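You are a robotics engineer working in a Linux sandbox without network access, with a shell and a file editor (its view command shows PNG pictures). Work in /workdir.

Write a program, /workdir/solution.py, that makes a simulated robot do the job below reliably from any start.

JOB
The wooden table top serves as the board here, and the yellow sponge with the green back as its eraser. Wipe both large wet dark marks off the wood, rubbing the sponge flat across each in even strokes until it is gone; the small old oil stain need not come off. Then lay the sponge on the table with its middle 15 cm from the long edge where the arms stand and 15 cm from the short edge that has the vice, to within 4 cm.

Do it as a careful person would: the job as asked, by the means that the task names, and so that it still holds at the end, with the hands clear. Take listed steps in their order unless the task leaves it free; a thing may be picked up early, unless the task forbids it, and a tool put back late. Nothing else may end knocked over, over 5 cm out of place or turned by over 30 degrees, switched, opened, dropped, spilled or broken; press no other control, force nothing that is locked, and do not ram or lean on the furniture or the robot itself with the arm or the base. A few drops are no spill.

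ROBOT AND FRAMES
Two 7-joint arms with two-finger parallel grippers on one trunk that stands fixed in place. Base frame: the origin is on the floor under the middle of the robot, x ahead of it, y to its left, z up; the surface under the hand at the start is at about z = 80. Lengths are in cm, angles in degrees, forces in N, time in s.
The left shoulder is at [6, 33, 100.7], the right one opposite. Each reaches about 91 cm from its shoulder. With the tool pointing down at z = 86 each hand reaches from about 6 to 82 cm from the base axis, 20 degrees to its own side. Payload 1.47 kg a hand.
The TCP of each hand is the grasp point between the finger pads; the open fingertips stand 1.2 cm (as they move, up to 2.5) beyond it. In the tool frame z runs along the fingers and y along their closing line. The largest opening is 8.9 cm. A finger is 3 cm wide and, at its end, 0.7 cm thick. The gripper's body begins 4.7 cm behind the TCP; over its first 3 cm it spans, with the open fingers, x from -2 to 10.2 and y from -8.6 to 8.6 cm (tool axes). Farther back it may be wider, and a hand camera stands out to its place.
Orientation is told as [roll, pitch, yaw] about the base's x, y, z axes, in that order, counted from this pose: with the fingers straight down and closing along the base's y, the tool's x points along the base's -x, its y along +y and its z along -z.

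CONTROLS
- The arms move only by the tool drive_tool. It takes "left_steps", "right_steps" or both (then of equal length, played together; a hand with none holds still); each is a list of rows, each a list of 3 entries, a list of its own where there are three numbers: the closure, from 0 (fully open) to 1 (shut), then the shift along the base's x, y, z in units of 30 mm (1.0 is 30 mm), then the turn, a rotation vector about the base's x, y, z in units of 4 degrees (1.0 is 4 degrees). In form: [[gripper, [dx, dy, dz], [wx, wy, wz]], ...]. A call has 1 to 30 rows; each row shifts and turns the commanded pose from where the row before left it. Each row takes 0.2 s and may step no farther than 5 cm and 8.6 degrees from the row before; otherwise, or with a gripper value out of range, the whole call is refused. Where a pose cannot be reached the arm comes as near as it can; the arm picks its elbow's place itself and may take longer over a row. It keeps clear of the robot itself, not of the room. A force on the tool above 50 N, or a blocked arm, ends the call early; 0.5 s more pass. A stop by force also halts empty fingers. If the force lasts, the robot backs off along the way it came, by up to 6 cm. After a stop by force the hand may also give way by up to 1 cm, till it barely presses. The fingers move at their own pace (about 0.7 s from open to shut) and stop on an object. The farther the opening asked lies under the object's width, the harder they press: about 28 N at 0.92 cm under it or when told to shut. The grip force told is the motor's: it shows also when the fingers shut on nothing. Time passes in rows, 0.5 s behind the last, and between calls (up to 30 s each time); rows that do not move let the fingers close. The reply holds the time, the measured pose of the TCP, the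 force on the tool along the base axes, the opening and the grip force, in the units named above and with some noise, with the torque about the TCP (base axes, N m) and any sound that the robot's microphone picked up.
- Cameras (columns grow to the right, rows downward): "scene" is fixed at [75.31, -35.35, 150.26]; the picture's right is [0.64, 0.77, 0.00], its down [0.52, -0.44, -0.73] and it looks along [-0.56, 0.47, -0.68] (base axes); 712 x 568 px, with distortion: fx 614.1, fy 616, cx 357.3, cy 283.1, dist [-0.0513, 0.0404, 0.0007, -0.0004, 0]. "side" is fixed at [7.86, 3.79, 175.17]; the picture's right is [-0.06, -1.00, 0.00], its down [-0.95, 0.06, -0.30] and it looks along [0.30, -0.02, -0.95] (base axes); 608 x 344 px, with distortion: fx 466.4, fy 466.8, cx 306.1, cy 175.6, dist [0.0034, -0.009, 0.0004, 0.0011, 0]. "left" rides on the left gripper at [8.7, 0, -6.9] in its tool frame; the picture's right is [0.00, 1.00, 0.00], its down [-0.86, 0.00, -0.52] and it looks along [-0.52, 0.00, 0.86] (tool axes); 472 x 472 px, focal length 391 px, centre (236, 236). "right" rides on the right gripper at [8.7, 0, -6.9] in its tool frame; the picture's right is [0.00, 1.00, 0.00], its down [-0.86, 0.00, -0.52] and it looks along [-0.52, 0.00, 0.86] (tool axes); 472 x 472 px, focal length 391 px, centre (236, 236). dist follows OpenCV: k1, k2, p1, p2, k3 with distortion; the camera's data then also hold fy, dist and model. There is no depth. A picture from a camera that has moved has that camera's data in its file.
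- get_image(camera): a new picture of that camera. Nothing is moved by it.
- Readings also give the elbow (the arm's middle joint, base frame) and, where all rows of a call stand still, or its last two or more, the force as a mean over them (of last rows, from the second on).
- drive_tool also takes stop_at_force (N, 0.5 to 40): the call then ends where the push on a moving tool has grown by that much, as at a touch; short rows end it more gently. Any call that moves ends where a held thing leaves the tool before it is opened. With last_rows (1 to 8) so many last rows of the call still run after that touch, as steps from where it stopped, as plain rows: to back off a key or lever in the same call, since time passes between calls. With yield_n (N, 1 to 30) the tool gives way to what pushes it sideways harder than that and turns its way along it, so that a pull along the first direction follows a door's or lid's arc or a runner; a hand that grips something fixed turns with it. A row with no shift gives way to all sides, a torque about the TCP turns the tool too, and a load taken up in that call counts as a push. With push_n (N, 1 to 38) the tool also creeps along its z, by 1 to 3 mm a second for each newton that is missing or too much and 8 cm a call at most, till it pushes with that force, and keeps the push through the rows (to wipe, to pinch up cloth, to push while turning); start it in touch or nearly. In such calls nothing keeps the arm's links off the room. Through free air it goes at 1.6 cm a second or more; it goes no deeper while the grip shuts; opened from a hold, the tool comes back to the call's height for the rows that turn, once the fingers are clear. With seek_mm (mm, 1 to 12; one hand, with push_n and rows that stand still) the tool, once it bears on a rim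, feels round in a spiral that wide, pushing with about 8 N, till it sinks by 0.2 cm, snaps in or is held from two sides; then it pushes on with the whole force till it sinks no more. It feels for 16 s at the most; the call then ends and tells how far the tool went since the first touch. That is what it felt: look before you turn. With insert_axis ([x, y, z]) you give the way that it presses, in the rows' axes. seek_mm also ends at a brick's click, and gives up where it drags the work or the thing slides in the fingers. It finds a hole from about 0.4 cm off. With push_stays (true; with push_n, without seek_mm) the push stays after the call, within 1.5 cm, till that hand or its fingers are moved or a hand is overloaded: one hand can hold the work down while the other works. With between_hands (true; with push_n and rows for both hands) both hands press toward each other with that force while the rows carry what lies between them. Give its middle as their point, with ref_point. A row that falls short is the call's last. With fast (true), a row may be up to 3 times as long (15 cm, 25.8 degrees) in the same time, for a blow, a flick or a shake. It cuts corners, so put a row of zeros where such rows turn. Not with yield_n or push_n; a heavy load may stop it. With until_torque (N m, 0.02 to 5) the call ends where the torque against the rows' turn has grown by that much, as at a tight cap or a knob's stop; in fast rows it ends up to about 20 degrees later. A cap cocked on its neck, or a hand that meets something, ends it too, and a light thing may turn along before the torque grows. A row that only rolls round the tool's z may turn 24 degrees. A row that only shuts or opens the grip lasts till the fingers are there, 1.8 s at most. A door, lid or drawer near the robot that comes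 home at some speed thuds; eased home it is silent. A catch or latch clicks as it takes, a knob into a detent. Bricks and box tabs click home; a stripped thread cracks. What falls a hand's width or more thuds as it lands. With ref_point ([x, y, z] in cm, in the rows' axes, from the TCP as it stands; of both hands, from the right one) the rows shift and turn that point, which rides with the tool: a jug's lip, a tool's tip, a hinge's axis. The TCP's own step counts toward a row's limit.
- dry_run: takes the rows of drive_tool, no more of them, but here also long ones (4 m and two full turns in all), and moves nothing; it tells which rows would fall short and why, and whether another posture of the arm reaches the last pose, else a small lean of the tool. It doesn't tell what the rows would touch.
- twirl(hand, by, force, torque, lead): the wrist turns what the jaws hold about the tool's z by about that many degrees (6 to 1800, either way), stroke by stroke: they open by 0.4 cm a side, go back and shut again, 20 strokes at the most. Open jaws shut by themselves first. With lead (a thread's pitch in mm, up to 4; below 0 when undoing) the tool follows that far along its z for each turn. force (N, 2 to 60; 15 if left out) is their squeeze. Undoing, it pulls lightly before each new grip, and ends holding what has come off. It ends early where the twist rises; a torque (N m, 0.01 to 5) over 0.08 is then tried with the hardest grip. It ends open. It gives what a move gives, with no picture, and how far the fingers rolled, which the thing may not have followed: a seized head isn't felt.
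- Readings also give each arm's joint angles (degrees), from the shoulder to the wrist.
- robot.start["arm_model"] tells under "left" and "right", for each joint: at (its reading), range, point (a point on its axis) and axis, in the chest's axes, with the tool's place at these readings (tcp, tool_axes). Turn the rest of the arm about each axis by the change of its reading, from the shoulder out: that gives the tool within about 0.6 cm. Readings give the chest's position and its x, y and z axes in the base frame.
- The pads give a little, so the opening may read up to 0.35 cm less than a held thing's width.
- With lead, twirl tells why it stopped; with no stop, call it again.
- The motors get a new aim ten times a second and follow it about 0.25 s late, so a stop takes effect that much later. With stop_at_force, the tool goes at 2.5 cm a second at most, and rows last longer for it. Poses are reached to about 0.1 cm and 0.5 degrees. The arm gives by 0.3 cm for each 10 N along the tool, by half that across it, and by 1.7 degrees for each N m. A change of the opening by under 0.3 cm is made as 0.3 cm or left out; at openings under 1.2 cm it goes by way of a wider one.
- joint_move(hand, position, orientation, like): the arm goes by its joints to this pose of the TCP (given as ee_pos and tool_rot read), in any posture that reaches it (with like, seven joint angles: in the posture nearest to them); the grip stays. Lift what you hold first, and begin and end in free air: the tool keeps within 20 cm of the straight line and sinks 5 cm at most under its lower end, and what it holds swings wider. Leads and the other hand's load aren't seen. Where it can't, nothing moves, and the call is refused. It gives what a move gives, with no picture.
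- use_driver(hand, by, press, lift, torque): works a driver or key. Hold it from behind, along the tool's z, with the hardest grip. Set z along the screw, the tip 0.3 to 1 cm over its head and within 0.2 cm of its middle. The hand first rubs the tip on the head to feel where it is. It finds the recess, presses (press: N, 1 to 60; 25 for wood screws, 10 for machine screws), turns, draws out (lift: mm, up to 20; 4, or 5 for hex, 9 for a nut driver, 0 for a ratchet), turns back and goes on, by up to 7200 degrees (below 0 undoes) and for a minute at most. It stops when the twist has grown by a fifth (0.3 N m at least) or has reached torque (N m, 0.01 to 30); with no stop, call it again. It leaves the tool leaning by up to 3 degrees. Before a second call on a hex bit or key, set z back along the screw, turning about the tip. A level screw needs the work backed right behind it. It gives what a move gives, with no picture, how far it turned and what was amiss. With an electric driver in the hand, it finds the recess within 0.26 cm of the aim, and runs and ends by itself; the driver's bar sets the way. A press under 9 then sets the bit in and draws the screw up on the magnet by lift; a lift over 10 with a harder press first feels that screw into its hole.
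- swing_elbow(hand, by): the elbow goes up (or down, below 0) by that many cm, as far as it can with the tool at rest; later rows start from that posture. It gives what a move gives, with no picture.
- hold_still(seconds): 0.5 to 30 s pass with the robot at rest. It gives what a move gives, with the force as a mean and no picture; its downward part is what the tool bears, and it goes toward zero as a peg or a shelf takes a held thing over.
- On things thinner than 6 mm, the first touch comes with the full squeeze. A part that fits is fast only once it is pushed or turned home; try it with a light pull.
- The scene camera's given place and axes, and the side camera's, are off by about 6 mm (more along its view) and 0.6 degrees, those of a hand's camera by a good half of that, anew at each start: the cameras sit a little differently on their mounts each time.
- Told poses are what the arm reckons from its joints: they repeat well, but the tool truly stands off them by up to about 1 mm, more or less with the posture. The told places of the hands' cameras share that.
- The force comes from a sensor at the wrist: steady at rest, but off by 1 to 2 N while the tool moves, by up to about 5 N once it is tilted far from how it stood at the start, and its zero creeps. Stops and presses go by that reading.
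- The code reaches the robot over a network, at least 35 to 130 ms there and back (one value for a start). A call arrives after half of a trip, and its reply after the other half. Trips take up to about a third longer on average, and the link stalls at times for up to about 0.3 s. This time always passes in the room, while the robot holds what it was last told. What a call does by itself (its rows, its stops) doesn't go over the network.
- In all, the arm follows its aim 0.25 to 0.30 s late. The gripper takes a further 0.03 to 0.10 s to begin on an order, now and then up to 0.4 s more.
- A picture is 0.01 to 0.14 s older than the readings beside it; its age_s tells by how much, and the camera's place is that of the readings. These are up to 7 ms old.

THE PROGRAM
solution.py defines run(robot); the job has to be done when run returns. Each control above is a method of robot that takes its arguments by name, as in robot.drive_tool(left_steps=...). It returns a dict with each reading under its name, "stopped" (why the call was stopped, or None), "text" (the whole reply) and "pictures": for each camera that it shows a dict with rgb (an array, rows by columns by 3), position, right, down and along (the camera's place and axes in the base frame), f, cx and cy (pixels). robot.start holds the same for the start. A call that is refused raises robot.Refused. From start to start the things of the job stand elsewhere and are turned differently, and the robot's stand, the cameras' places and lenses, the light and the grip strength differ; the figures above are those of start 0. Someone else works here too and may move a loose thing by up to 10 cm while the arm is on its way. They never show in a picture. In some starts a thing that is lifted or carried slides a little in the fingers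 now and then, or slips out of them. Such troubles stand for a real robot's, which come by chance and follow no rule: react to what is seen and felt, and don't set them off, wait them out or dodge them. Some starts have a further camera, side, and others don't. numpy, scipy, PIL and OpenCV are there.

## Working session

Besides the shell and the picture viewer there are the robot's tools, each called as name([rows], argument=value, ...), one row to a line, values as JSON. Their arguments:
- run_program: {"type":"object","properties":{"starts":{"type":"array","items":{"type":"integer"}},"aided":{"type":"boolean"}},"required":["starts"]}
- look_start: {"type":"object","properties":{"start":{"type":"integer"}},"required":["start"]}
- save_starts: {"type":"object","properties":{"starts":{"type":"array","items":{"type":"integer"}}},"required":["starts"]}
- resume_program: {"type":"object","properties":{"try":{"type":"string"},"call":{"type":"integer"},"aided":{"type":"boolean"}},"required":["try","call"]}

Start 0 reads:
t: 0.0
left_ee_pos: [41.29, 40.89, 105.39]
left_tool_rot: [0.0, 0.1, 0.0]
left_force: [0.0, 0.0, 0.0]
left_torque: [0.0, 0.0, 0.0]
left_width: 8.88
left_grasp_force: 0.0
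left_joint angles: [-38.6, -24.7, 21.0, 124.8, 8.8, 78.6, 158.9]
left_elbow: [1.11, 26.71, 129.4]
right_ee_pos: [39.06, -2.98, 105.35]
right_tool_rot: [0.0, -0.1, 0.0]
right_force: [0.0, 0.0, 0.0]
right_torque: [0.0, 0.0, 0.0]
right_width: 8.88
right_grasp_force: 0.1
right_joint angles: [38.3, -6.5, 3.7, 109.9, 0.4, 76.5, -138.1]
right_elbow: [7.3, -31.58, 130.4]
chest position: [0.02, -0.0, 100.71]
chest axes: [[1.0, -0.0002, 0.0], [0.0002, 1.0, 0.0], [0.0, 0.0, 1.0]]
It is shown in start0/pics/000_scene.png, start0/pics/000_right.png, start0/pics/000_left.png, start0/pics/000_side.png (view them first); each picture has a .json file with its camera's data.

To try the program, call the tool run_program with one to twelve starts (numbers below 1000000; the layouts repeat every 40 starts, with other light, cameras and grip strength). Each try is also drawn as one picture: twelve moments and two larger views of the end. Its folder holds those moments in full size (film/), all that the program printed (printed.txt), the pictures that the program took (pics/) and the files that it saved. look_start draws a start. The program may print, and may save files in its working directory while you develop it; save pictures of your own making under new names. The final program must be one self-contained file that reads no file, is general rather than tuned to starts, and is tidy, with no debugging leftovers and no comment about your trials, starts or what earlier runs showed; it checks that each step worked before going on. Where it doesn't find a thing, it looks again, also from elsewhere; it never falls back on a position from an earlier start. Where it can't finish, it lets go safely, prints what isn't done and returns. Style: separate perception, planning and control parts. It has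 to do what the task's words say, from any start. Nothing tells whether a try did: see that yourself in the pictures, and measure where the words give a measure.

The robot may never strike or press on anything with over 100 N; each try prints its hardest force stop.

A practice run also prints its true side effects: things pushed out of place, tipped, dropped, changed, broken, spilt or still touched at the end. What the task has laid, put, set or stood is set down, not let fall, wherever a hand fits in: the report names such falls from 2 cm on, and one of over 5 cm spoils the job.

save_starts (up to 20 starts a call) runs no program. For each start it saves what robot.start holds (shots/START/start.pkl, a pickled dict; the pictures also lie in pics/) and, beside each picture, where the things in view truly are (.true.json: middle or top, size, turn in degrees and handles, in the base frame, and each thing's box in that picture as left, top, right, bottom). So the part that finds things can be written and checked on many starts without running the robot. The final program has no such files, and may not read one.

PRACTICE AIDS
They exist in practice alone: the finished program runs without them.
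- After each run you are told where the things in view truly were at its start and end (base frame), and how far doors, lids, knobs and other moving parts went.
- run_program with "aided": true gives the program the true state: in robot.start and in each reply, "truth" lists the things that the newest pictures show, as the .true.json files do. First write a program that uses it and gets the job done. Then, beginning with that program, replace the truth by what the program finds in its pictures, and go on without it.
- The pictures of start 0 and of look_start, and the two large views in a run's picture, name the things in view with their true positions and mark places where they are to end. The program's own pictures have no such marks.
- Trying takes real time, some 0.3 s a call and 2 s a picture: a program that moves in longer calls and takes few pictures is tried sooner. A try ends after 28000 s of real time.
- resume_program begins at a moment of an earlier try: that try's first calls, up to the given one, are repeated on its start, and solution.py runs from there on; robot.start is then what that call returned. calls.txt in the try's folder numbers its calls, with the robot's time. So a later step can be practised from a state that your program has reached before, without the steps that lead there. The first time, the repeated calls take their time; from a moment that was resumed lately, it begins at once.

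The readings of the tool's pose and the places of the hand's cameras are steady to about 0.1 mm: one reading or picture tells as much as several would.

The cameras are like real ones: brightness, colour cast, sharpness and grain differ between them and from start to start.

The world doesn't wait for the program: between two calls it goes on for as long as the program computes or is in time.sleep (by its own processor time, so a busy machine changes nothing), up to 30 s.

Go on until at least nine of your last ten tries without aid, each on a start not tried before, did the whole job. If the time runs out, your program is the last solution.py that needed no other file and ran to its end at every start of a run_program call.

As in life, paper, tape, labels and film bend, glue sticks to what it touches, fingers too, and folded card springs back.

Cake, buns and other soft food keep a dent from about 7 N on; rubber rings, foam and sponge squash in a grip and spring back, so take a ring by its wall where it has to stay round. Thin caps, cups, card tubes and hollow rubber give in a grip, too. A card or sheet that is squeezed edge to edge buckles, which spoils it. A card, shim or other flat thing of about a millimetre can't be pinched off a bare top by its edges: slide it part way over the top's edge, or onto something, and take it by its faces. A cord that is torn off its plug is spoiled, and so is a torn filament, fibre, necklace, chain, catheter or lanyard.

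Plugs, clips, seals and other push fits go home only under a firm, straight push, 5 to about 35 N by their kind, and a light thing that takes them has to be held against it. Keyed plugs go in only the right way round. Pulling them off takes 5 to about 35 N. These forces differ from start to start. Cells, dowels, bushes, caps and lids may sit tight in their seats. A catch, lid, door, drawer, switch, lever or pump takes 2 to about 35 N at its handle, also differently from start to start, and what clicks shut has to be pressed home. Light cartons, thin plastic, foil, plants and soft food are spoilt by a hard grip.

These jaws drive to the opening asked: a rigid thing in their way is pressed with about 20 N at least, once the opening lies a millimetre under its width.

```bash
cd /workdir; ls -laR . | head -50; cat start0/pics/*.json
```

```text
.:
total 16
drwxr-xr-x  4 agent agent 4096 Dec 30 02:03 .
drwxr-xr-x 22 root  root  4096 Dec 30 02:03 ..
drwxr-xr-x  2 agent agent 4096 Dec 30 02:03 pics
drwxr-xr-x  3 agent agent 4096 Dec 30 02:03 start0

./pics:
total 8
drwxr-xr-x 2 agent agent 4096 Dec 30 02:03 .
drwxr-xr-x 4 agent agent 4096 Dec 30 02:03 ..

./start0:
total 12
drwxr-xr-x 3 agent agent 4096 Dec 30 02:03 .
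drwxr-xr-x 4 agent agent 4096 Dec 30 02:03 ..
drwxr-xr-x 2 agent agent 4096 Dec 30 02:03 pics

./start0/pics:
total 1492
drwxr-xr-x 2 agent agent   4096 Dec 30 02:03 .
drwxr-xr-x 3 agent agent   4096 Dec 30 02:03 ..
-rw-r--r-- 1 agent agent    195 Jan  1  1970 000_left.json
-rw-r--r-- 1 agent agent 269448 Jan  1  1970 000_left.png
-rw-r--r-- 1 agent agent    194 Jan  1  1970 000_right.json
-rw-r--r-- 1 agent agent 341192 Jan  1  1970 000_right.png
-rw-r--r-- 1 agent agent    275 Jan  1  1970 000_scene.json
-rw-r--r-- 1 agent agent 597883 Jan  1  1970 000_scene.png
-rw-r--r-- 1 agent agent    271 Jan  1  1970 000_side.json
-rw-r--r-- 1 agent agent 287099 Jan  1  1970 000_side.png
{"position": [32.53, 40.87, 112.28], "right": [0.0013, 1.0, -0.0022], "down": [0.8574, -0.0001, 0.5148], "along": [0.5148, -0.0025, -0.8574], "f": 391.2, "cx": 236.0, "cy": 236.0, "age_s": 0.039}{"position": [30.33, -2.97, 112.32], "right": [0.0005, 1.0, -0.0011], "down": [0.8559, 0.0002, 0.5172], "along": [0.5172, -0.0012, -0.8559], "f": 391.2, "cx": 236.0, "cy": 236.0, "age_s": 0.036}{"position": [75.31, -35.35, 150.26], "right": [0.6435, 0.7655, 0.0], "down": [0.5204, -0.4374, -0.7334], "along": [-0.5614, 0.4719, -0.6798], "f": 614.1, "cx": 357.3, "cy": 283.1, "fy": 616.0, "dist": [-0.0513, 0.0404, 0.0007, -0.0004, 0], "model": "radial", "age_s": 0.028}{"position": [7.86, 3.79, 175.17], "right": [-0.061, -0.9981, 0.0], "down": [-0.9526, 0.0582, -0.2985], "along": [0.2979, -0.0182, -0.9544], "f": 466.4, "cx": 306.1, "cy": 175.6, "fy": 466.8, "dist": [0.0034, -0.009, 0.0004, 0.0011, 0], "model": "radial", "age_s": 0.036}
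```

View /workdir/start0/pics/000_scene.png

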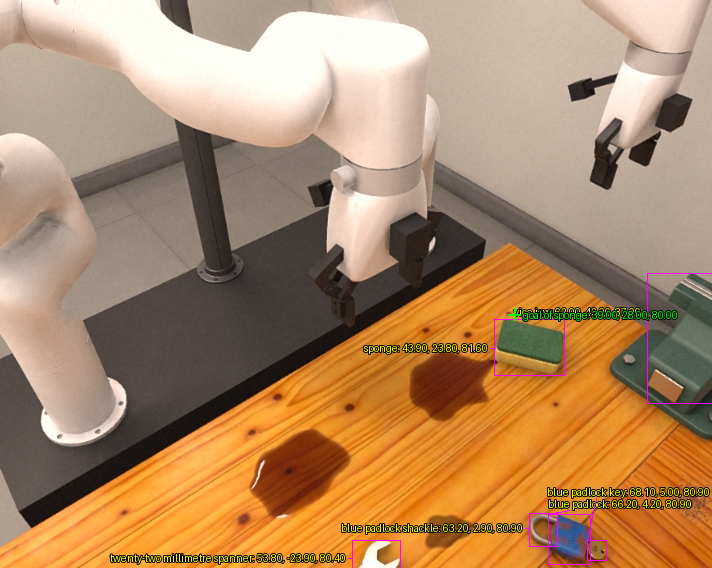

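View /workdir/start0/pics/000_right.png

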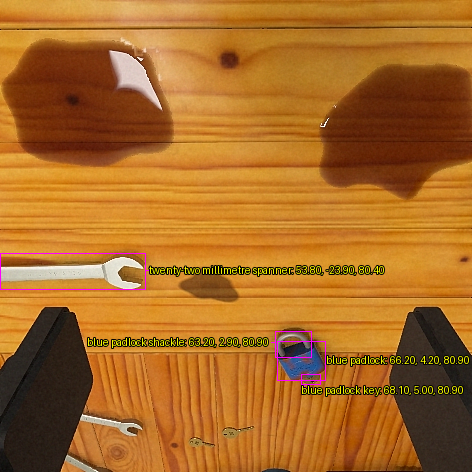

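View /workdir/start0/pics/000_left.png

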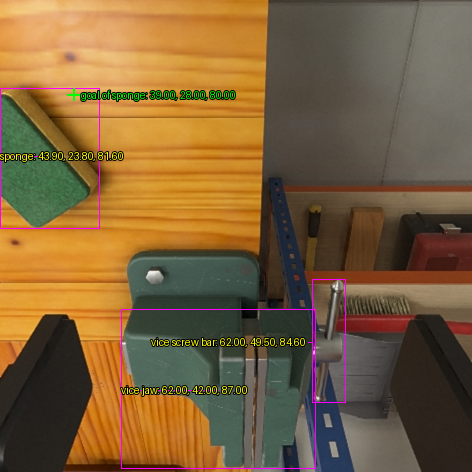

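View /workdir/start0/pics/000_side.png

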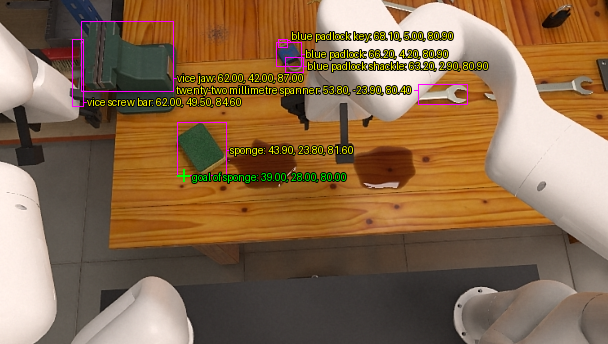

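save_starts(starts=[0,1,2,3,4,5,6,7,8,9,10,11,12,13,14,15,16,17,18,19])

```text
shots/0: start.pkl, pics/000_scene.true.json, pics/000_right.true.json, pics/000_left.true.json, pics/000_side.true.json
shots/1: start.pkl, pics/000_scene.true.json, pics/000_right.true.json, pics/000_left.true.json, pics/000_side.true.json
shots/2: start.pkl, pics/000_scene.true.json, pics/000_right.true.json, pics/000_left.true.json, pics/000_side.true.json
shots/3: start.pkl, pics/000_scene.true.json, pics/000_right.true.json, pics/000_left.true.json, pics/000_side.true.json
shots/4: start.pkl, pics/000_scene.true.json, pics/000_right.true.json, pics/000_left.true.json, pics/000_side.true.json
shots/5: start.pkl, pics/000_scene.true.json, pics/000_right.true.json, pics/000_left.true.json, pics/000_side.true.json
shots/6: start.pkl, pics/000_scene.true.json, pics/000_right.true.json, pics/000_left.true.json, pics/000_side.true.json
shots/7: start.pkl, pics/000_scene.true.json, pics/000_right.true.json, pics/000_left.true.json, pics/000_side.true.json
shots/8: start.pkl, pics/000_scene.true.json, pics/000_right.true.json, pics/000_left.true.json, pics/000_side.true.json
shots/9: start.pkl, pics/000_scene.true.json, pics/000_right.true.json, pics/000_left.true.json, pics/000_side.true.json
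shots/10: start.pkl, pics/000_scene.true.json, pics/000_right.true.json, pics/000_left.true.json, pics/000_side.true.json
shots/11: start.pkl, pics/000_scene.true.json, pics/000_right.true.json, pics/000_left.true.json, pics/000_side.true.json
shots/12: start.pkl, pics/000_scene.true.json, pics/000_right.true.json, pics/000_left.true.json, pics/000_side.true.json
shots/13: start.pkl, pics/000_scene.true.json, pics/000_right.true.json, pics/000_left.true.json, pics/000_side.true.json
shots/14: start.pkl, pics/000_scene.true.json, pics/000_right.true.json, pics/000_left.true.json, pics/000_side.true.json
shots/15: start.pkl, pics/000_scene.true.json, pics/000_right.true.json, pics/000_left.true.json, pics/000_side.true.json
shots/16: start.pkl, pics/000_scene.true.json, pics/000_right.true.json, pics/000_left.true.json, pics/000_side.true.json
shots/17: start.pkl, pics/000_scene.true.json, pics/000_right.true.json, pics/000_left.true.json, pics/000_side.true.json
shots/18: start.pkl, pics/000_scene.true.json, pics/000_right.true.json, pics/000_left.true.json, pics/000_side.true.json
shots/19: start.pkl, pics/000_scene.true.json, pics/000_right.true.json, pics/000_left.true.json, pics/000_side.true.json
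```

```bash
cd /workdir; ls -R shots/0; cat shots/0/pics/000_scene.true.json; echo; python3 -c "
import pickle
s=pickle.load(open('shots/0/start.pkl','rb'))
for k,v in s.items():
    if k=='pictures':
        for c,p in v.items(): print(c,{a:(b if a!='rgb' else b.shape) for a,b in p.items()})
    else: print(k,repr(v))
"; nproc; python3 -V; python3 -c "import cv2,scipy,numpy;print(cv2.__version__,scipy.__version__,numpy.__version__)"
```

```text
shots/0:
pics
start.pkl

shots/0/pics:
000_left.json
000_left.png
000_left.true.json
000_right.json
000_right.png
000_right.true.json
000_scene.json
000_scene.png
000_scene.true.json
000_side.json
000_side.png
000_side.true.json
{"time_s": 0.0, "things": [{"name": "sponge", "centre": [43.9, 23.8, 81.6], "corners": [[49.3, 23.6, 80.3], [46.1, 28.7, 81.7], [38.5, 24.0, 82.9], [41.7, 18.9, 81.7]], "top_z": 83.2, "box": [494, 319, 564, 375]}, {"name": "vice jaw", "centre": [62.0, 42.0, 87.0], "moves": "slides", "axis": [0.0, 1.0, 0.0], "now": -0.0, "shut_open": [0.0, 8.0], "box": [647, 273, 716, 403]}, {"name": "vice screw bar", "centre": [62.0, 49.5, 84.6], "handles": [[62.0, 49.7, 84.6]], "moves": "turns", "axis": [0.0, -1.0, 0.0], "pivot": [62.0, 47.9, 84.6], "now": -0.0, "shut_open": [0.0, 200.0]}, {"name": "blue padlock shackle", "centre": [63.2, 2.9, 80.9], "handles": [[62.2, 2.3, 80.9]], "moves": "slides", "axis": [-0.91, -0.42, 0.0], "now": 0.01, "shut_open": [0.0, 0.9], "box": [529, 513, 557, 546]}, {"name": "twenty-two millimetre spanner", "centre": [53.8, -23.9, 80.4], "size": [23.0, 4.6, 0.9], "yaw": -88.0, "tilt": 0, "foot_top_z": [80.0, 80.9], "box": [352, 540, 400, 573]}, {"name": "blue padlock", "centre": [66.2, 4.2, 80.9], "size": [4.5, 1.8, 3.9], "yaw": -65.0, "tilt": 90, "foot_top_z": [80.0, 81.8], "box": [548, 514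, 590, 564]}, {"name": "blue padlock key", "centre": [68.1, 5.0, 80.9], "size": [2.2, 0.2, 4.3], "yaw": -65.0, "tilt": 90, "foot_top_z": [80.8, 81.0], "box": [587, 540, 606, 560]}]}
stopped None
text 't: 0.0\nleft_ee_pos: [41.29, 40.89, 105.39]\nleft_tool_rot: [0.0, 0.1, 0.0]\nleft_force: [0.0, 0.0, 0.0]\nleft_torque: [0.0, 0.0, 0.0]\nleft_width: 8.88\nleft_grasp_force: 0.0\nleft_joint angles: [-38.6, -24.7, 21.0, 124.8, 8.8, 78.6, 158.9]\nleft_elbow: [1.11, 26.71, 129.4]\nright_ee_pos: [39.06, -2.98, 105.35]\nright_tool_rot: [0.0, -0.1, 0.0]\nright_force: [0.0, 0.0, 0.0]\nright_torque: [0.0, 0.0, 0.0]\nright_width: 8.88\nright_grasp_force: 0.1\nright_joint angles: [38.3, -6.5, 3.7, 109.9, 0.4, 76.5, -138.1]\nright_elbow: [7.3, -31.58, 130.4]\nchest position: [0.02, -0.0, 100.71]\nchest axes: [[1.0, -0.0002, 0.0], [0.0002, 1.0, 0.0], [0.0, 0.0, 1.0]]'
t 0.0
left_ee_pos [41.29, 40.89, 105.39]
left_tool_rot [0.0, 0.1, 0.0]
left_force [0.0, 0.0, 0.0]
left_torque [0.0, 0.0, 0.0]
left_width 8.88
left_grasp_force 0.0
left_joint angles [-38.6, -24.7, 21.0, 124.8, 8.8, 78.6, 158.9]
left_elbow [1.11, 26.71, 129.4]
right_ee_pos [39.06, -2.98, 105.35]
right_tool_rot [0.0, -0.1, 0.0]
right_force [0.0, 0.0, 0.0]
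right_torque [0.0, 0.0, 0.0]
right_width 8.88
right_grasp_force 0.1
right_joint angles [38.3, -6.5, 3.7, 109.9, 0.4, 76.5, -138.1]
right_elbow [7.3, -31.58, 130.4]
chest position [0.02, -0.0, 100.71]
chest axes [[1.0, -0.0002, 0.0], [0.0002, 1.0, 0.0], [0.0, 0.0, 1.0]]
scene {'position': array([ 75.31, -35.35, 150.26]), 'right': array([0.6435, 0.7655, 0.    ]), 'down': array([ 0.5204, -0.4374, -0.7334]), 'along': array([-0.5614,  0.4719, -0.6798]), 'f': 614.1, 'cx': 357.3, 'cy': 283.1, 'fy': 616.0, 'dist': array([-0.0513,  0.0404,  0.0007, -0.0004,  0.    ]), 'model': 'radial', 'age_s': 0.028, 'rgb': (568, 712, 3)}
right {'position': array([ 30.33,  -2.97, 112.32]), 'right': array([ 5.0e-04,  1.0e+00, -1.1e-03]), 'down': array([8.559e-01, 2.000e-04, 5.172e-01]), 'along': array([ 0.5172, -0.0012, -0.8559]), 'f': 391.2, 'cx': 236.0, 'cy': 236.0, 'age_s': 0.036, 'rgb': (472, 472, 3)}
left {'position': array([ 32.53,  40.87, 112.28]), 'right': array([ 0.0013,  1.    , -0.0022]), 'down': array([ 8.574e-01, -1.000e-04,  5.148e-01]), 'along': array([ 0.5148, -0.0025, -0.8574]), 'f': 391.2, 'cx': 236.0, 'cy': 236.0, 'age_s': 0.039, 'rgb': (472, 472, 3)}
side {'position': array([  7.86,   3.79, 175.17]), 'right': array([-0.061 , -0.9981,  0.    ]), 'down': array([-0.9526,  0.0582, -0.2985]), 'along': array([ 0.2979, -0.0182, -0.9544]), 'f': 466.4, 'cx': 306.1, 'cy': 175.6, 'fy': 466.8, 'dist': array([ 0.0034, -0.009 ,  0.0004,  0.0011,  0.    ]), 'model': 'radial', 'age_s': 0.036, 'rgb': (344, 608, 3)}
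arm_model {'left': {'at': [-38.56, -24.74, 21.01, 124.84, 8.81, 78.64, 158.92], 'range': [[-175.0, 175.0], [-116.0, 118.0], [-175.0, 175.0], [-3.0, 181.0], [-175.0, 175.0], [-95.0, 178.0], [-175.0, 175.0]], 'point': [[6.0, 33.0, 0.0], [6.0, 33.0, 0.0], [-3.59, 25.36, 26.61], [1.07, 26.66, 28.66], [34.23, 38.18, 29.38], [34.23, 38.18, 29.38], [41.31, 40.91, 19.67]], 'axis': [[0.0, 0.0, -1.0], [-0.6234, 0.7819, 0.0], [0.3272, 0.2609, -0.9082], [-0.3273, 0.9329, 0.1501], [-0.9145, -0.3527, 0.1981], [-0.3598, 0.933, 0.0], [0.0011, 0.0005, 1.0]], 'slides': [False, False, False, False, False, False, False], 'tcp': [41.29, 40.9, 4.69], 'tool_axes': [[-1.0, -0.0001, 0.0011], [-0.0001, 1.0, -0.0005], [-0.0011, -0.0005, -1.0]]}, 'right': {'at': [38.3, -6.5, 3.74, 109.88, 0.4, 76.51, -138.13], 'range': [[-175.0, 175.0], [-116.0, 118.0], [-175.0, 175.0], [-3.0, 181.0], [-175.0, 175.0], [-95.0, 178.0], [-175.0, 175.0]], 'point': [[6.0, -33.0, 0.0], [6.0, -33.0, 0.0], [3.4, -35.06, 29.11], [7.27, -31.56, 29.7], [33.36, -8.06, 29.31], [33.36, -8.06, 29.31], [39.03, -2.98, 19.62]], 'axis': [[0.0, 0.0, 1.0], [-0.6198, 0.7847, 0.0], [-0.0889, -0.0702, 0.9936], [-0.6693, 0.7429, -0.0074], [0.7239, 0.6499, -0.2317], [-0.6681, 0.744, -0.0006], [0.0017, 0.0007, -1.0]], 'slides': [False, False, False, False, False, False, False], 'tcp': [39.06, -2.97, 4.64], 'tool_axes': [[-1.0, -0.0009, -0.0017], [-0.0009, 1.0, 0.0007], [0.0017, 0.0007, -1.0]]}}
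2
Python 3.13.15
4.12.0 1.16.1 2.3.5
```

```bash
cd /workdir; mkdir -p dev; cat > dev/mont.py <<'E'
import pickle,sys,numpy as np,cv2,json
def load(i): return pickle.load(open(f'/workdir/shots/{i}/start.pkl','rb'))
if __name__=='__main__':
  for cam in ['scene','side','left','right']:
    for part,ids in enumerate([range(0,10),range(10,20)]):
      ims=[]
      for i in ids:
        s=load(i)
        p=s['pictures'].get(cam)
        im=np.zeros((300,400,3),np.uint8) if p is None else p['rgb']
        h,w=im.shape[:2]; sc=min(480/w,400/h)
        im=cv2.resize(im,None,fx=sc,fy=sc,interpolation=cv2.INTER_AREA)
        t=np.zeros((400,480,3),np.uint8); t[:im.shape[0],:im.shape[1]]=im
        cv2.putText(t,str(i),(5,25),0,0.9,(0,255,255),2); ims.append(t)
      while len(ims)%4: ims.append(np.zeros_like(ims[0]))
      M=np.vstack([np.hstack(ims[k:k+4]) for k in range(0,len(ims),4)])
      cv2.imwrite(f'/workdir/dev/m_{cam}_{part}.png',M[:,:,::-1])
  for i in range(20):
    s=load(i); t=json.load(open(f'/workdir/shots/{i}/pics/000_scene.true.json'))
    print(i,s['left_ee_pos'],s['left_tool_rot'],s['right_ee_pos'],s['right_tool_rot'],{c:p['rgb'].shape[:2] for c,p in s['pictures'].items()},s['pictures']['scene']['position'],s['pictures']['scene']['f'])
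    seen={}
    for c in s['pictures']:
        for th in json.load(open(f'/workdir/shots/{i}/pics/000_{c}.true.json'))['things']: seen[th['name']]=th
    print('    ',[(n,th.get('centre')) for n,th in seen.items() if 'padlock ' not in n and 'screw bar' not in n])
E
python3 dev/mont.py
```

```text
0 [41.29, 40.89, 105.39] [0.0, 0.1, 0.0] [39.06, -2.98, 105.35] [0.0, -0.1, 0.0] {'scene': (568, 712), 'right': (472, 472), 'left': (472, 472), 'side': (344, 608)} [ 75.31 -35.35 150.26] 614.1
     [('sponge', [43.9, 23.8, 81.6]), ('vice jaw', [62.0, 42.0, 87.0]), ('twenty-two millimetre spanner', [53.8, -23.9, 80.4]), ('blue padlock', [66.2, 4.2, 80.9])]
1 [43.32, 16.21, 101.94] [0.0, 0.0, 0.0] [42.28, -26.63, 111.56] [0.0, 0.0, 0.0] {'scene': (568, 712), 'right': (472, 472), 'left': (472, 472), 'side': (344, 608)} [103.64 -10.79 150.69] 609.0
     [('sponge', [66.6, -16.7, 81.6]), ('wooden table top', None), ('vice jaw', [62.0, 32.0, 87.0]), ('twenty-two millimetre spanner', [53.8, -33.9, 80.4]), ('blue padlock', [66.2, -5.8, 80.9]), ('small padlock', [69.6, -43.2, 81.6])]
2 [38.95, 24.95, 110.7] [0.0, 0.0, 0.0] [45.33, -9.4, 103.92] [0.0, 0.0, 0.0] {'scene': (568, 712), 'right': (472, 472), 'left': (472, 472), 'side': (344, 608)} [ -1.03  41.65 158.63] 698.9
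     [('sponge', [54.1, 16.6, 81.6]), ('wooden table top', None), ('twenty-two millimetre spanner', [48.8, -23.9, 80.4]), ('blue padlock', [61.2, 4.2, 80.9]), ('vice jaw', [57.0, 42.0, 87.0]), ('small padlock', [64.6, -33.2, 81.6]), ('seventeen millimetre spanner', [72.1, -24.3, 80.3])]
3 [40.9, 21.62, 104.2] [0.0, 0.0, -0.1] [43.66, -15.32, 102.45] [0.0, 0.0, 0.0] {'scene': (568, 712), 'right': (472, 472), 'left': (472, 472), 'side': (344, 608)} [ 83.96 -26.48 142.9 ] 654.7
     [('sponge', [47.7, -6.4, 81.6]), ('wooden table top', None), ('twenty-two millimetre spanner', [53.8, -28.9, 80.4]), ('vice jaw', [62.0, 37.0, 87.0]), ('blue padlock', [66.2, -0.8, 80.9]), ('seventeen millimetre spanner', [77.1, -29.3, 80.3])]
4 [35.83, 15.76, 111.12] [0.0, 0.0, 0.0] [42.98, -17.16, 103.58] [0.0, 0.0, 0.0] {'scene': (568, 712), 'right': (472, 472), 'left': (472, 472), 'side': (344, 608)} [ 72.96 -51.92 153.89] 592.1
     [('sponge', [65.8, 7.3, 81.6]), ('wooden table top', None), ('twenty-two millimetre spanner', [53.8, -33.9, 80.4]), ('blue padlock', [66.2, -5.8, 80.9]), ('vice jaw', [62.0, 32.0, 87.0]), ('seventeen millimetre spanner', [77.1, -34.3, 80.3])]
5 [41.0, 21.47, 103.99] [0.0, 0.0, 0.0] [36.57, -14.0, 108.91] [0.0, 0.0, 0.0] {'scene': (568, 712), 'right': (472, 472), 'left': (472, 472), 'side': (344, 608)} [ 74.92 -59.1  147.87] 588.9
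     [('sponge', [70.5, 17.6, 81.6]), ('wooden table top', None), ('vice jaw', [67.0, 37.0, 87.0]), ('twenty-two millimetre spanner', [58.8, -28.9, 80.4]), ('blue padlock', [71.2, -0.8, 80.9])]
6 [42.52, 18.26, 104.19] [0.0, 0.0, 0.0] [42.06, -19.36, 108.71] [0.0, -0.1, -0.1] {'scene': (568, 712), 'right': (472, 472), 'left': (472, 472), 'side': (344, 608)} [ 96.5  -75.31 168.26] 715.4
     [('sponge', [60.9, 8.6, 81.6]), ('wooden table top', None), ('vice jaw', [57.0, 32.0, 87.0]), ('twenty-two millimetre spanner', [48.8, -33.9, 80.4]), ('blue padlock', [61.2, -5.8, 80.9]), ('small padlock', [64.6, -43.2, 81.6]), ('seventeen millimetre spanner', [72.1, -34.3, 80.3])]
7 [37.62, 10.81, 110.58] [0.0, 0.0, 0.0] [42.55, -25.35, 108.43] [0.0, 0.0, 0.0] {'scene': (568, 712), 'right': (472, 472), 'left': (472, 472), 'side': (344, 608)} [ 54.4   68.84 137.61] 627.0
     [('sponge', [66.9, -15.7, 81.6]), ('wooden table top', None), ('twenty-two millimetre spanner', [53.8, -33.9, 80.4]), ('vice jaw', [62.0, 32.0, 87.0]), ('blue padlock', [66.2, -5.8, 80.9]), ('small padlock', [69.6, -43.2, 81.6])]
8 [41.27, 20.94, 107.94] [0.0, 0.0, 0.0] [35.47, -16.49, 111.58] [0.0, 0.0, 0.1] {'scene': (568, 712), 'right': (472, 472), 'left': (472, 472), 'side': (344, 608)} [105.09  11.97 154.68] 583.1
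     [('sponge', [71.4, 9.9, 81.6]), ('wooden table top', None), ('vice jaw', [67.0, 32.0, 87.0]), ('twenty-two millimetre spanner', [58.8, -33.9, 80.4])]
9 [44.82, 29.05, 102.86] [0.0, 0.0, 0.0] [45.96, -5.34, 102.12] [0.0, 0.0, 0.0] {'scene': (568, 712), 'right': (472, 472), 'left': (472, 472), 'side': (344, 608)} [ 95.32 -78.07 170.56] 715.4
     [('sponge', [74.4, 20.0, 81.6]), ('wooden table top', None), ('vice jaw', [67.0, 42.0, 87.0]), ('twenty-two millimetre spanner', [58.8, -23.9, 80.4]), ('blue padlock', [71.2, 4.2, 80.9]), ('small padlock', [74.6, -33.2, 81.6])]
10 [39.21, 24.59, 111.08] [0.1, -0.1, 0.1] [44.59, -12.59, 103.94] [0.0, -0.1, 0.0] {'scene': (568, 712), 'right': (472, 472), 'left': (472, 472), 'side': (344, 608)} [ 94.79 -16.36 158.28] 607.7
     [('sponge', [65.8, 8.5, 81.6]), ('twenty-two millimetre spanner', [53.8, -28.9, 80.4]), ('blue padlock', [66.2, -0.8, 80.9]), ('vice jaw', [62.0, 37.0, 87.0]), ('small padlock', [69.6, -38.2, 81.6]), ('seventeen millimetre spanner', [77.1, -29.3, 80.3])]
11 [36.72, 13.53, 109.24] [0.0, 0.1, 0.0] [40.56, -22.14, 104.1] [-0.2, 0.1, 0.0] {'scene': (568, 712), 'right': (472, 472), 'left': (472, 472), 'side': (344, 608)} [  3.03 -42.91 159.18] 607.5
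     [('sponge', [58.1, 5.1, 81.6]), ('wooden table top', None), ('twenty-two millimetre spanner', [48.8, -33.9, 80.4]), ('blue padlock', [61.2, -5.8, 80.9]), ('vice jaw', [57.0, 32.0, 87.0]), ('small padlock', [64.6, -43.2, 81.6]), ('seventeen millimetre spanner', [72.1, -34.3, 80.3])]
12 [41.94, 19.55, 104.83] [0.0, 0.0, 0.0] [42.15, -19.13, 108.09] [-0.1, -0.1, 0.0] {'scene': (568, 712), 'right': (472, 472), 'left': (472, 472), 'side': (344, 608)} [ 83.32  35.83 150.13] 715.4
     [('sponge', [57.6, 0.8, 81.6]), ('twenty-two millimetre spanner', [58.8, -28.9, 80.4]), ('vice jaw', [67.0, 37.0, 87.0]), ('blue padlock', [71.2, -0.8, 80.9])]
13 [40.5, 28.93, 107.88] [0.1, 0.0, 0.0] [44.44, -12.76, 105.01] [0.0, 0.0, 0.0] {'scene': (568, 712), 'right': (472, 472), 'left': (472, 472), 'side': (344, 608)} [ 81.66 -22.87 154.94] 668.4
     [('sponge', [49.7, 15.2, 81.6]), ('vice jaw', [62.0, 37.0, 87.0]), ('twenty-two millimetre spanner', [53.8, -28.9, 80.4]), ('blue padlock', [66.2, -0.8, 80.9]), ('small padlock', [69.6, -38.2, 81.6]), ('seventeen millimetre spanner', [77.1, -29.3, 80.3])]
14 [42.63, 18.04, 105.86] [0.0, 0.0, 0.0] [43.4, -16.09, 105.92] [0.0, -0.1, -0.1] {'scene': (568, 712), 'right': (472, 472), 'left': (472, 472), 'side': (344, 608)} [ 83.97 -10.39 154.6 ] 605.0
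     [('sponge', [52.5, -11.7, 81.6]), ('twenty-two millimetre spanner', [53.8, -28.9, 80.4]), ('vice jaw', [62.0, 37.0, 87.0]), ('blue padlock', [66.2, -0.8, 80.9]), ('seventeen millimetre spanner', [77.1, -29.3, 80.3])]
15 [40.6, 22.1, 107.33] [0.0, -0.1, -0.1] [43.51, -15.95, 106.72] [-0.1, -0.1, -0.1] {'scene': (568, 712), 'right': (472, 472), 'left': (472, 472), 'side': (344, 608)} [ 87.     0.4  157.87] 711.2
     [('sponge', [55.5, 14.6, 81.6]), ('wooden table top', None), ('twenty-two millimetre spanner', [58.8, -28.9, 80.4]), ('vice jaw', [67.0, 37.0, 87.0]), ('blue padlock', [71.2, -0.8, 80.9])]
16 [42.69, 17.87, 103.29] [0.0, 0.0, 0.0] [43.74, -15.07, 103.05] [0.0, 0.0, 0.0] {'scene': (568, 712), 'right': (472, 472), 'left': (472, 472), 'side': (344, 608)} [ 97.26  19.13 157.08] 560.4
     [('sponge', [70.1, 4.7, 81.6]), ('wooden table top', None), ('vice jaw', [62.0, 32.0, 87.0]), ('twenty-two millimetre spanner', [53.8, -33.9, 80.4]), ('blue padlock', [66.2, -5.8, 80.9]), ('small padlock', [69.6, -43.2, 81.6]), ('seventeen millimetre spanner', [77.1, -34.3, 80.3])]
17 [43.3, 16.38, 103.99] [-0.1, -0.1, 0.1] [43.72, -15.15, 101.21] [0.0, 0.0, 0.0] {'scene': (568, 712), 'right': (472, 472), 'left': (472, 472), 'side': (344, 608)} [ 83.2   24.95 155.82] 675.1
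     [('sponge', [57.2, -2.2, 81.6]), ('wooden table top', None), ('twenty-two millimetre spanner', [53.8, -28.9, 80.4]), ('vice jaw', [62.0, 37.0, 87.0]), ('blue padlock', [66.2, -0.8, 80.9]), ('seventeen millimetre spanner', [77.1, -29.3, 80.3])]
18 [41.01, 21.47, 108.5] [0.0, -0.1, 0.1] [37.76, -10.39, 108.62] [0.0, 0.0, 0.0] {'scene': (568, 712), 'right': (472, 472), 'left': (472, 472), 'side': (344, 608)} [ 93.85 -36.32 134.23] 715.4
     [('sponge', [52.7, 13.2, 81.6]), ('wooden table top', None), ('vice jaw', [62.0, 37.0, 87.0]), ('twenty-two millimetre spanner', [53.8, -28.9, 80.4]), ('blue padlock', [66.2, -0.8, 80.9])]
19 [42.91, 25.59, 106.15] [0.0, 0.0, 0.0] [43.82, -14.87, 101.34] [0.0, 0.0, 0.0] {'scene': (568, 712), 'right': (472, 472), 'left': (472, 472), 'side': (344, 608)} [ 90.24 -39.71 143.63] 682.9
     [('sponge', [58.5, 10.6, 81.6]), ('wooden table top', None), ('twenty-two millimetre spanner', [48.8, -28.9, 80.4]), ('vice jaw', [57.0, 37.0, 87.0]), ('blue padlock', [61.2, -0.8, 80.9]), ('small padlock', [64.6, -38.2, 81.6]), ('seventeen millimetre spanner', [72.1, -29.3, 80.3])]
```

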